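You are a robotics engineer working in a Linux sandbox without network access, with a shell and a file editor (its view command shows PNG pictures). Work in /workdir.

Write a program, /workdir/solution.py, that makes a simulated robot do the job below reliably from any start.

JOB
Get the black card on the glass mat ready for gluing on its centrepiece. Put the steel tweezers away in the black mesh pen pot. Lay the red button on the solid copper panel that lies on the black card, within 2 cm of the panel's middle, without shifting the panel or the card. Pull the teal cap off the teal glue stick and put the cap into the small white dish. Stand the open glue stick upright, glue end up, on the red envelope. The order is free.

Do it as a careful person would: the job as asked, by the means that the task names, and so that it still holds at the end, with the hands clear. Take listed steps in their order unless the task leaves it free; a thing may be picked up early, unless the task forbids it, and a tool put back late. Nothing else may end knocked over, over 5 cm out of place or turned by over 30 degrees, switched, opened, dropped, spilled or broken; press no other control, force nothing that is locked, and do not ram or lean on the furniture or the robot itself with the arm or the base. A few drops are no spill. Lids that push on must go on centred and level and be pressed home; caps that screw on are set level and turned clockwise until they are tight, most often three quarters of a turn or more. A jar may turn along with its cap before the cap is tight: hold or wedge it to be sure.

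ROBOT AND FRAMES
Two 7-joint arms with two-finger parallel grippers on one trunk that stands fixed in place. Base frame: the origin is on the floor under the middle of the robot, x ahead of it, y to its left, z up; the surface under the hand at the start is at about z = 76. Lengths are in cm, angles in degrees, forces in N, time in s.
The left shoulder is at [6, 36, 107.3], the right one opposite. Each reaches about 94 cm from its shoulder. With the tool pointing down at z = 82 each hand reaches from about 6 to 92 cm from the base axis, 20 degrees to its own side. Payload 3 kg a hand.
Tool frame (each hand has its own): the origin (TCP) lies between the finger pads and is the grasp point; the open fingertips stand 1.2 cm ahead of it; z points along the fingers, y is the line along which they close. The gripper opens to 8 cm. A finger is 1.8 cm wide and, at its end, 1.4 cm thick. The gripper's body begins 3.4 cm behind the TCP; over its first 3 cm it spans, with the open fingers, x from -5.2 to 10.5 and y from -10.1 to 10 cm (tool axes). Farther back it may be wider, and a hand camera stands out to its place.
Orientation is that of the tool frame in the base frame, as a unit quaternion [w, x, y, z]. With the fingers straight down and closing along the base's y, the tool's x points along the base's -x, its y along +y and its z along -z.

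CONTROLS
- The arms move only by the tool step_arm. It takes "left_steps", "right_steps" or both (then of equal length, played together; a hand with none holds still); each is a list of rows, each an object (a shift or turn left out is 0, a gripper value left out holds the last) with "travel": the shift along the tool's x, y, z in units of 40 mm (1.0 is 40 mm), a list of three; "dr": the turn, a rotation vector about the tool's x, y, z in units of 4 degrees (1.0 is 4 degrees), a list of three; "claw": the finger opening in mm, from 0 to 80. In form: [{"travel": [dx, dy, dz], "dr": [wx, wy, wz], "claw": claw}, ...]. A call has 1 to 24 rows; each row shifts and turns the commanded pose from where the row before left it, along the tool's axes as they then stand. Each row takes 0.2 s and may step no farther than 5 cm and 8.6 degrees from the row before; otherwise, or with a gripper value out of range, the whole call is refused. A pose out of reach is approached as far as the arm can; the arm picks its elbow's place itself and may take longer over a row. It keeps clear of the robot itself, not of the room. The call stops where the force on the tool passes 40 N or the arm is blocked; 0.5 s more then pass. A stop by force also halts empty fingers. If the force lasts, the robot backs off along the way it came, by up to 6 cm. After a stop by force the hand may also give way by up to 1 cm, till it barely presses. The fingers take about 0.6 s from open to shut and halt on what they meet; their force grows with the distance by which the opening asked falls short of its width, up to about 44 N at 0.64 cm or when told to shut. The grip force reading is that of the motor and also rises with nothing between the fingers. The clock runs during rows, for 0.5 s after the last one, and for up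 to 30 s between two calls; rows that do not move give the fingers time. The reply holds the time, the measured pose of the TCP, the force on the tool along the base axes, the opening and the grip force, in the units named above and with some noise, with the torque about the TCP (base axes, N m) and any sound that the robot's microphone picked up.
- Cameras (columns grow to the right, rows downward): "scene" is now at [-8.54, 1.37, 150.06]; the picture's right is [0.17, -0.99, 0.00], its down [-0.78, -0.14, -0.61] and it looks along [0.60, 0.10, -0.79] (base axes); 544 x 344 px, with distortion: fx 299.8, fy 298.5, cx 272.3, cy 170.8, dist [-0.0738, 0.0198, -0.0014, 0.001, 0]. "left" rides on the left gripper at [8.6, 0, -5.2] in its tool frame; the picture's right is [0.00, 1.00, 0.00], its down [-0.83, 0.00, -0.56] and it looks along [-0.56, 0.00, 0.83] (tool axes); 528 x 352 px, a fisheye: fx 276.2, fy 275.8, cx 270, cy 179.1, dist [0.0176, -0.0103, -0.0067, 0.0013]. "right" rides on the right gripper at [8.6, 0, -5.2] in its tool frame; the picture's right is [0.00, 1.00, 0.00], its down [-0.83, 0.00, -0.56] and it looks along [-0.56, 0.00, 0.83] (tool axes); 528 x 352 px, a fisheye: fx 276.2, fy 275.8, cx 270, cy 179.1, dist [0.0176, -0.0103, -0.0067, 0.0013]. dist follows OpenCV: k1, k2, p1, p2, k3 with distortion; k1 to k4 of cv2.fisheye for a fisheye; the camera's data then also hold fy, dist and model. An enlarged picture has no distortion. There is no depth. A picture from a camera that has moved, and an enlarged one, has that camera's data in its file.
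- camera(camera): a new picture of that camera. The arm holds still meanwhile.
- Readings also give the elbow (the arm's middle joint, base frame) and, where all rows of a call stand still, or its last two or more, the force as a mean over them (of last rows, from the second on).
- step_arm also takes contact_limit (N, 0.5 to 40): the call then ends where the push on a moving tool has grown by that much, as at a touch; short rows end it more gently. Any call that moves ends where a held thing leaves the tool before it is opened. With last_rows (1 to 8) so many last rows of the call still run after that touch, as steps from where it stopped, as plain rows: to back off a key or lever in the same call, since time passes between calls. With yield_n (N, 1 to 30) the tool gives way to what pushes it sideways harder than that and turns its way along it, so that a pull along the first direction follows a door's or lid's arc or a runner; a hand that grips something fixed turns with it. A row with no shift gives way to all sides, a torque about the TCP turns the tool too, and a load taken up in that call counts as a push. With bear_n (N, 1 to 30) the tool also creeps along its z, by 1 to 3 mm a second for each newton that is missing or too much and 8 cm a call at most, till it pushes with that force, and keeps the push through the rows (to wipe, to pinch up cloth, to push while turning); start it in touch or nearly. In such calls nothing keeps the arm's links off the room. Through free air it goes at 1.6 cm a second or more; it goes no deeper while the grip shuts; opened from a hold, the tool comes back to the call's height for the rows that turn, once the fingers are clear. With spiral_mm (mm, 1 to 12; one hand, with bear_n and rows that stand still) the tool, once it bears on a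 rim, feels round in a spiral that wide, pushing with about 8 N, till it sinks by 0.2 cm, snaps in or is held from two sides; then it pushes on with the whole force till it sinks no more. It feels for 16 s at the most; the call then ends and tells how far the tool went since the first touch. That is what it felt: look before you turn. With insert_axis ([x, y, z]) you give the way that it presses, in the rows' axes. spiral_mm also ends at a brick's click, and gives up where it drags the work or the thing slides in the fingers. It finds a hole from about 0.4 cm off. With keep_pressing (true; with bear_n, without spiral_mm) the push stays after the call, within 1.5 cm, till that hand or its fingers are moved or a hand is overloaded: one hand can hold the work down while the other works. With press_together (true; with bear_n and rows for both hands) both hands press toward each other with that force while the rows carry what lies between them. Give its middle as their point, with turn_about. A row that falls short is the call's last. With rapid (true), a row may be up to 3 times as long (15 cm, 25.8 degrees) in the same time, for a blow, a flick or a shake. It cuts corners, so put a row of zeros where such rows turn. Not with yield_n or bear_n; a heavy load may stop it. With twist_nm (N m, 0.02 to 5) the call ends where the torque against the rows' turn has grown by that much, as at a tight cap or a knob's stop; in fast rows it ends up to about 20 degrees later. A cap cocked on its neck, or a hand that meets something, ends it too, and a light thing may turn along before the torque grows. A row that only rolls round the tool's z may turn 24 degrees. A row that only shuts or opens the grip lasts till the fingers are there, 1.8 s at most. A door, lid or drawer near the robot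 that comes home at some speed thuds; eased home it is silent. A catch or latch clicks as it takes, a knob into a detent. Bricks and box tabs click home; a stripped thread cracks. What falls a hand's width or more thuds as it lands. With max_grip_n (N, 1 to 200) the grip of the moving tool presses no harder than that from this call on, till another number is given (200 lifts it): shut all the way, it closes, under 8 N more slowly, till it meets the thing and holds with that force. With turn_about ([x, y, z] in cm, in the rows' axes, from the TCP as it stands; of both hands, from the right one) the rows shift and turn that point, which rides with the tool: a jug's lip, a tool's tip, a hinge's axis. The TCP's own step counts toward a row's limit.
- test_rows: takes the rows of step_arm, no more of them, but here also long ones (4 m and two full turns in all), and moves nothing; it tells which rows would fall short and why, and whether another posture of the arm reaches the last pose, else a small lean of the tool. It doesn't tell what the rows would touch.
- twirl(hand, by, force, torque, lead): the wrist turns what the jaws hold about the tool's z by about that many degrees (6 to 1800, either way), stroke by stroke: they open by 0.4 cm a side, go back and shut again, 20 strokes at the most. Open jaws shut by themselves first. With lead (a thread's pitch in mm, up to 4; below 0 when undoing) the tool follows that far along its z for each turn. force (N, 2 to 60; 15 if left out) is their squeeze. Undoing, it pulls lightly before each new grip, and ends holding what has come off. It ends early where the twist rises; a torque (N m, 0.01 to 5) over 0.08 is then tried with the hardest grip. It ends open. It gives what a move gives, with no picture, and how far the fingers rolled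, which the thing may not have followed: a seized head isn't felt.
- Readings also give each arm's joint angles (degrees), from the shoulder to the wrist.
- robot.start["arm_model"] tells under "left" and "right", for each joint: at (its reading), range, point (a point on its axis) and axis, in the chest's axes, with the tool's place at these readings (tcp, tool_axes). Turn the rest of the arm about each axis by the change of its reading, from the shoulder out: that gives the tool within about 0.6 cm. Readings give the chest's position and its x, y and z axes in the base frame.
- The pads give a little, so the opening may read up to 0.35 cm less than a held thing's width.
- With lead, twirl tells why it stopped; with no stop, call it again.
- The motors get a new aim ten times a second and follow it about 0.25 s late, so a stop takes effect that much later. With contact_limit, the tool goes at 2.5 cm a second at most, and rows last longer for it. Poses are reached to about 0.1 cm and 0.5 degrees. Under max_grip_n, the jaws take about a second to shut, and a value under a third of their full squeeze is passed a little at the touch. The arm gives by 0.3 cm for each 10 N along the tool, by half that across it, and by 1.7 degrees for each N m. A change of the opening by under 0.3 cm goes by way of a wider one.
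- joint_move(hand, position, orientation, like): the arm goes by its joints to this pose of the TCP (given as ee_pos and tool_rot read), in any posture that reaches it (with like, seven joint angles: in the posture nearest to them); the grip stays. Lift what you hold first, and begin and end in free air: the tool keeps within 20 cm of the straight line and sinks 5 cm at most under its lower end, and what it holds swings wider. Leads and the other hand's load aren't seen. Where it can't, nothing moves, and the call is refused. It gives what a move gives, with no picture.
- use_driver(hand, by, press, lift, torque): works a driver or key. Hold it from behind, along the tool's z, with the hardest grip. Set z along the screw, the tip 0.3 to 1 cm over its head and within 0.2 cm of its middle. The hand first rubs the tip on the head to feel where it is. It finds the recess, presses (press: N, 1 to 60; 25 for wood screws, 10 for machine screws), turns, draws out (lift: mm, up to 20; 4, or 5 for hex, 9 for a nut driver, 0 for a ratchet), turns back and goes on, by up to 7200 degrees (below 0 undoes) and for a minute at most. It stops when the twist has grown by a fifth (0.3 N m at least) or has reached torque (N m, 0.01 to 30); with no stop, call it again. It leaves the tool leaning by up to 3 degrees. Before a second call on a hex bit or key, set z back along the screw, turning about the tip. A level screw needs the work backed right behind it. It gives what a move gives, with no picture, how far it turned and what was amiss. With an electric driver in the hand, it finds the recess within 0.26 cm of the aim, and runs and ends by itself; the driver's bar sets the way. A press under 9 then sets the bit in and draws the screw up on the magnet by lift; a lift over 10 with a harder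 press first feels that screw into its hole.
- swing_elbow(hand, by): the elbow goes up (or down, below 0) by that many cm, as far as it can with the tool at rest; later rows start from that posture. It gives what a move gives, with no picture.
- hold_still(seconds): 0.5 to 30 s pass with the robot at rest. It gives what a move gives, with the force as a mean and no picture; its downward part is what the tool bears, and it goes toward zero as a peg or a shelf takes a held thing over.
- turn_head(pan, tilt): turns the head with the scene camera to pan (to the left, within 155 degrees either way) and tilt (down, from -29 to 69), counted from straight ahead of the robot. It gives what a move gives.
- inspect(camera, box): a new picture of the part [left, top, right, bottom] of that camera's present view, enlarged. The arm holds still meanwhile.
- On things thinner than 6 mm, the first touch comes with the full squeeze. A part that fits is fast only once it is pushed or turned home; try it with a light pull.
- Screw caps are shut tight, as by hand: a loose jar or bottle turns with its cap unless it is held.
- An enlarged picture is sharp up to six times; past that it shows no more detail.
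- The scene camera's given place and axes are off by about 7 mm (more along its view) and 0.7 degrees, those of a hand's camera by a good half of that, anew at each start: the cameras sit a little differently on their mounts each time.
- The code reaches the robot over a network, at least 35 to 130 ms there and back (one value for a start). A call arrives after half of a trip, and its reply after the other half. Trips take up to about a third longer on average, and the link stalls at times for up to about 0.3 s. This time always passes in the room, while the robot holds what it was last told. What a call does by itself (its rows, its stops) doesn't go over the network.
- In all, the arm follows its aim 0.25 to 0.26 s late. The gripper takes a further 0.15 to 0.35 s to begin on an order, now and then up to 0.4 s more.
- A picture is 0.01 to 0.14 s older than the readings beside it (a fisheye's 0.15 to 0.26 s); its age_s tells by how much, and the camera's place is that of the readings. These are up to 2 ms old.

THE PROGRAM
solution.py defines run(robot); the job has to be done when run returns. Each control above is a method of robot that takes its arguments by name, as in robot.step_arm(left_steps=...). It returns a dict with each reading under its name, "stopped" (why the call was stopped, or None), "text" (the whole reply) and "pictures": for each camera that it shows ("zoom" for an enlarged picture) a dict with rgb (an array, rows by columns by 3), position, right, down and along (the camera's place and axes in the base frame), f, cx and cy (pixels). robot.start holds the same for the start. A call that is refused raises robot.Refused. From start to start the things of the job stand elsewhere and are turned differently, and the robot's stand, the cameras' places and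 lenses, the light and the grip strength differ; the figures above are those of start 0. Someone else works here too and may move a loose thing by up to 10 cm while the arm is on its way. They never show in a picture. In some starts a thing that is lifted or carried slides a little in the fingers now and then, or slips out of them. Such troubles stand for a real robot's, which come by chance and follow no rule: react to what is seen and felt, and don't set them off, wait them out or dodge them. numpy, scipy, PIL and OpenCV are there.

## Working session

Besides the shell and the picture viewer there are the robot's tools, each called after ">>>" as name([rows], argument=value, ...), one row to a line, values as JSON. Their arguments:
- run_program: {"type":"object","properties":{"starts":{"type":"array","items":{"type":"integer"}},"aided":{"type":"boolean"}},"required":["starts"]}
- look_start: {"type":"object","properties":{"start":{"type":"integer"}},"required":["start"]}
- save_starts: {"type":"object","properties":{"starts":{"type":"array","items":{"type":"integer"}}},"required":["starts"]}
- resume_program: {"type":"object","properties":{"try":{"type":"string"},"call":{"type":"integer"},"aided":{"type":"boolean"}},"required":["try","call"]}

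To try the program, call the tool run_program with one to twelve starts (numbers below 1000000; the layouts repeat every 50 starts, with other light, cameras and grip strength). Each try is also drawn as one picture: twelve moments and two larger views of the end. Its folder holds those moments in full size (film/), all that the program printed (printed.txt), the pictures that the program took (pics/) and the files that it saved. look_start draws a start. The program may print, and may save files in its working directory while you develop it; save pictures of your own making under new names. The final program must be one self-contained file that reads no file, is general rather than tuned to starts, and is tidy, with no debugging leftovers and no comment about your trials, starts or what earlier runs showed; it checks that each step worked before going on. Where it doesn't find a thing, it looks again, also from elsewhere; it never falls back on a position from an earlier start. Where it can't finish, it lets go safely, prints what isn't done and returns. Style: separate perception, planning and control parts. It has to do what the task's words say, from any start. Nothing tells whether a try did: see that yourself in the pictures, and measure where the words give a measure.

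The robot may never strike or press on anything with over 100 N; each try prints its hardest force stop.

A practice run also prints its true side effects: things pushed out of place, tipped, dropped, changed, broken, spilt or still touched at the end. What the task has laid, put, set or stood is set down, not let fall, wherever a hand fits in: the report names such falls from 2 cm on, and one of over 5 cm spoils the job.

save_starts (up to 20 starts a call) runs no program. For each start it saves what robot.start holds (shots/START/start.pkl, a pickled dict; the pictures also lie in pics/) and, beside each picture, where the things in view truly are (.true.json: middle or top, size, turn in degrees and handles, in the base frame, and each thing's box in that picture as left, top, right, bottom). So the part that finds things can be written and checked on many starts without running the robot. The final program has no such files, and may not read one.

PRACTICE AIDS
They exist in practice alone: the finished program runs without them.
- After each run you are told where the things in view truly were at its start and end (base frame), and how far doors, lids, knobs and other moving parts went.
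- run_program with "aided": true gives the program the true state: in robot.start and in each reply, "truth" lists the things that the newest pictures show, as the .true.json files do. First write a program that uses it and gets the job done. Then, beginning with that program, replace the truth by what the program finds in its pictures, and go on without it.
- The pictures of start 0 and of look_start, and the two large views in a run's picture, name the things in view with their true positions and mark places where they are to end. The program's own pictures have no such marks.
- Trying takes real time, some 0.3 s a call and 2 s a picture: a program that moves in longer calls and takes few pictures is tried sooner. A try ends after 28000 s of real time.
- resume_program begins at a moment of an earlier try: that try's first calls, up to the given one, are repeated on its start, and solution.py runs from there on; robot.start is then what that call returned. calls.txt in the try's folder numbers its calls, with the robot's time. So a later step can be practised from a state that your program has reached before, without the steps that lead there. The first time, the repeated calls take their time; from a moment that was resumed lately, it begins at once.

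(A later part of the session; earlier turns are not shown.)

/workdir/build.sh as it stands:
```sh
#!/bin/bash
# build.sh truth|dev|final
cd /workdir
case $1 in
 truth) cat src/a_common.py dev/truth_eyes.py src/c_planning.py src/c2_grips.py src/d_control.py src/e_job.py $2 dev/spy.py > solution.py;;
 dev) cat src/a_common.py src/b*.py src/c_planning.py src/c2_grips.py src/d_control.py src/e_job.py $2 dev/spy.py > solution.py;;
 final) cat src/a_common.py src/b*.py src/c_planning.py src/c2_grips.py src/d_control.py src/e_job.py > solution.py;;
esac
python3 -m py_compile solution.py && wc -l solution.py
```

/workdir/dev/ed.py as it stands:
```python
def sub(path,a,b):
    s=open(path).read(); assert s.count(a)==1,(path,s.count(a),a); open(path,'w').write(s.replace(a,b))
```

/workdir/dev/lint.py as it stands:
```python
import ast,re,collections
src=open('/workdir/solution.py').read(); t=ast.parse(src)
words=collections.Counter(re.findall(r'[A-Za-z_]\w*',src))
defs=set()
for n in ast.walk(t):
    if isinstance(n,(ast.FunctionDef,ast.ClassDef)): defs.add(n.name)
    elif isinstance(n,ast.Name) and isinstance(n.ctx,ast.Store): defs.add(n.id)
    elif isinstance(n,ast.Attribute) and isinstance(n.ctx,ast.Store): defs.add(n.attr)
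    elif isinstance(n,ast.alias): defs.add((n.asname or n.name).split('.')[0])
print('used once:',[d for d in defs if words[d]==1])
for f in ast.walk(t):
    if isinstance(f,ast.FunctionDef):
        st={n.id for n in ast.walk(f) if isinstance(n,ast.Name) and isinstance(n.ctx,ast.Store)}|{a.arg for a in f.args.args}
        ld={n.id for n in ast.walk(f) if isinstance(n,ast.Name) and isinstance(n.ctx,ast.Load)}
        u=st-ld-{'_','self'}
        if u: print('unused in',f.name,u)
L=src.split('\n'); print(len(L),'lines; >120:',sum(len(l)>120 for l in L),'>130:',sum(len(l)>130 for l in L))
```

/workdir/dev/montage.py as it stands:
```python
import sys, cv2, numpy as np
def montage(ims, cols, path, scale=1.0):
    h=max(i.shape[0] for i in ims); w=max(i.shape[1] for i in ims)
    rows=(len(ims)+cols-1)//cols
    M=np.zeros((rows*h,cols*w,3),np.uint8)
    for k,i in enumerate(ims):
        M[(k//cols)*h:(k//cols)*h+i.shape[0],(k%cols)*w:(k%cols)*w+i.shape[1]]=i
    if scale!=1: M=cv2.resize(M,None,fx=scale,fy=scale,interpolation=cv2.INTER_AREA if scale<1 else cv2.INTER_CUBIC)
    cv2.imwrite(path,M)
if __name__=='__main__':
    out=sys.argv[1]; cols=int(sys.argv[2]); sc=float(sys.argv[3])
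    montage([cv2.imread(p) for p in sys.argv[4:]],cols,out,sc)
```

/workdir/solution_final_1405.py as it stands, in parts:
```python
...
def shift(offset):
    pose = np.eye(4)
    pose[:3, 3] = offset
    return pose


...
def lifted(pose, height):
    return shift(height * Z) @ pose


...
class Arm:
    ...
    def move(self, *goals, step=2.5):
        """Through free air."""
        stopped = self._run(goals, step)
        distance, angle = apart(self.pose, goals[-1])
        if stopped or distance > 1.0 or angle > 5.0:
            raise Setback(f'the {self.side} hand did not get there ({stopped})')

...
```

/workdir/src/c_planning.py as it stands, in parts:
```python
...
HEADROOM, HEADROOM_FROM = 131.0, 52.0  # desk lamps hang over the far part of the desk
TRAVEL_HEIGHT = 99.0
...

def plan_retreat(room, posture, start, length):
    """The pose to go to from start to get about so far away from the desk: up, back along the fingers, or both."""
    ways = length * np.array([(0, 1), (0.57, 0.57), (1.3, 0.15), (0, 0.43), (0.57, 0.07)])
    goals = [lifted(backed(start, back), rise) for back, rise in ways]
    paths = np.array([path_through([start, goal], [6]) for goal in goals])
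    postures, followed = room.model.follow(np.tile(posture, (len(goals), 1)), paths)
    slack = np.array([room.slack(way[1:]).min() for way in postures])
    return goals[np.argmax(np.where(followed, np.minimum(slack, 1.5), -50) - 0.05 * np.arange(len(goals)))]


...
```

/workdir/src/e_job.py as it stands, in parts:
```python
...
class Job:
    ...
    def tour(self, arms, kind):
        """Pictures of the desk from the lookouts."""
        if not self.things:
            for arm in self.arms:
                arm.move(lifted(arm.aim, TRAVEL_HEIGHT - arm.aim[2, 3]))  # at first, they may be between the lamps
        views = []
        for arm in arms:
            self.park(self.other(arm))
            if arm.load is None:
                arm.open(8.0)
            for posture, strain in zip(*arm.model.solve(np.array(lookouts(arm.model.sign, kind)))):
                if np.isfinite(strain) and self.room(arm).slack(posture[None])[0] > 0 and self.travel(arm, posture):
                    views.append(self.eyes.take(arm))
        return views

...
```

```bash
cd /workdir && cat > /tmp/e.py <<'E'
import sys; sys.path.insert(0,'dev')
from ed import sub
sub('src/e_job.py','''                arm.move(lifted(arm.aim, TRAVEL_HEIGHT - arm.aim[2, 3]))  # at first, they may be between the lamps
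''','''                arm.move(*plan_descent(arm.aim))
''')
sub('src/c_planning.py','''def plan_retreat(room, posture, start, length):
''','''def plan_descent(start):
    """Poses to go through from high up to the travel height: back from between the lamps first, then down."""
    clear = shift(min(0.0, HEADROOM_FROM - 8.0 - start[0, 3]) * X) @ start
    return clear, lifted(clear, TRAVEL_HEIGHT - clear[2, 3])


def plan_retreat(room, posture, start, length):
''')
E
python3 /tmp/e.py && ./build.sh final && python3 dev/lint.py && diff solution_final_1405.py solution.py; grep -n "^def between" -A12 solution.py
cat > dev/ends.py <<'E'
import sys,glob,cv2,numpy as np
sys.path.insert(0,'dev')
from montage import montage
ims=[]
for d in sys.argv[2:]:
    f=cv2.imread(d+'/film.png')
    a=f[600:1000,0:640]
    last=cv2.imread(sorted(glob.glob(d+'/film/*.png'))[-1])
    last=cv2.resize(last,(int(400*last.shape[1]/last.shape[0]),400))
    w=f[600:1000,1080:1280]
    im=np.hstack([last[:300],cv2.resize(w[130:380],(240,300))]).copy()
    cv2.putText(im,d.split('_')[-1],(5,20),0,0.7,(0,255,255),2)
    ims.append(im)
montage(ims,2,sys.argv[1],1.0)
E
python3 dev/ends.py /tmp/ends56.png runs/056_*
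```

```text
2145 solution.py
used once: []
2146 lines; >120: 0 >130: 0
1216a1217,1222
> def plan_descent(start):
>     """Poses to go through from high up to the travel height: back from between the lamps first, then down."""
>     clear = shift(min(0.0, HEADROOM_FROM - 8.0 - start[0, 3]) * X) @ start
>     return clear, lifted(clear, TRAVEL_HEIGHT - clear[2, 3])
> 
> 
1681,1683c1687,1693
<     def grip(self, thing, least, most):
<         """Shuts on a thing whose width should lie in this range; returns whether it does."""
<         self._step([{'claw': 0.0}])
---
>     def grip(self, thing, least, most, slowly=False):
>         """Shuts on a thing whose width should lie in this range; returns whether it does.
> 
>         slowly: step by step, for fingertips that graze a surface and would catch on it.
>         """
>         on_the_way = np.arange(self.gap - 0.4, least, -0.4).tolist() if slowly else []
>         self._step([{'claw': 10.0 * gap} for gap in on_the_way + [0.0]])
1831c1841
<                 arm.move(lifted(arm.aim, TRAVEL_HEIGHT - arm.aim[2, 3]))  # at first, they may be between the lamps
---
>                 arm.move(*plan_descent(arm.aim))
1942,1943c1952,1953
<         thing = squared(self.things[name], grip)
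<         if name in ('button', 'tweezers'):
---
>         thing, flat = squared(self.things[name], grip), name in ('button', 'tweezers')
>         if flat:
1948c1958
<         if not (in_place and arm.grip(thing, *WIDTH[name])):
---
>         if not (in_place and arm.grip(thing, *WIDTH[name], slowly=flat)):
165:def between(a, b, shares):
166-    """Poses along the straight way from pose a to pose b."""
167-    shares = np.asarray(shares, float)[:, None]
168-    swing = Rotation.from_matrix(a[:3, :3].T @ b[:3, :3]).as_rotvec()
169-    poses = np.tile(np.eye(4), (len(shares), 1, 1))
170-    poses[:, :3, :3] = a[:3, :3] @ Rotation.from_rotvec(swing * shares).as_matrix()
171-    poses[:, :3, 3] = a[:3, 3] + (b[:3, 3] - a[:3, 3]) * shares
172-    return poses
173-
174-
175-def distance_to_rod(points, a, b):
176-    along = np.clip((points - a) @ (b - a) / ((b - a) @ (b - a)), 0, 1)
177-    return np.linalg.norm(points - a - along[..., None] * (b - a), axis=-1)
```

View /tmp/ends56.png

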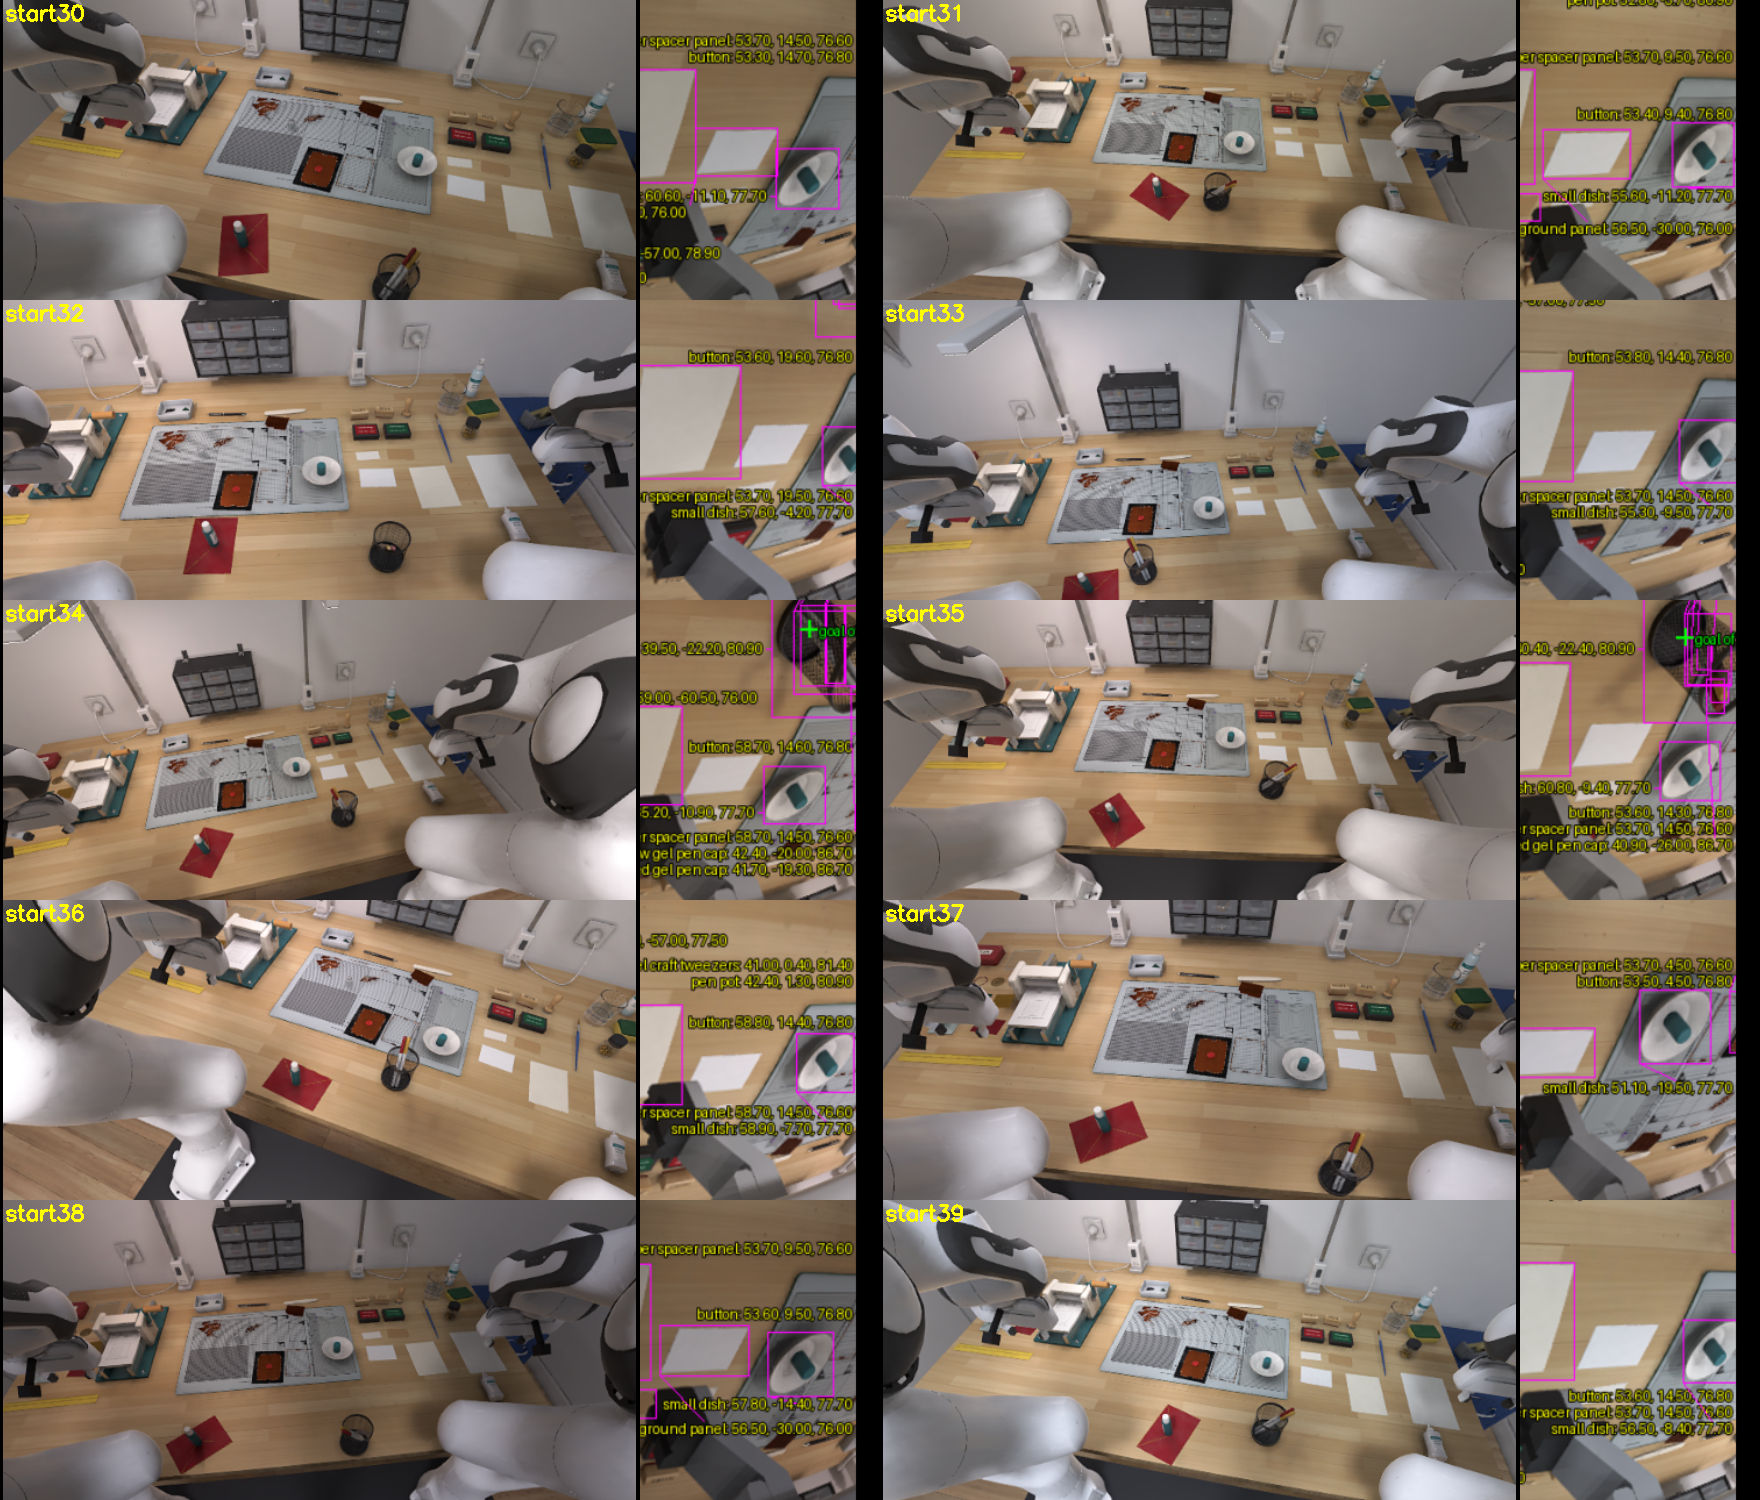

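```bash
cd /workdir && sed -i 's/np.arange(self.gap - 0.4, least, -0.4)/np.arange(self.gap - 0.4, max(least, 0.4), -0.4)/' src/d_control.py && ./build.sh final && python3 dev/lint.py
```

```text
2145 solution.py
used once: []
2146 lines; >120: 0 >130: 0
```

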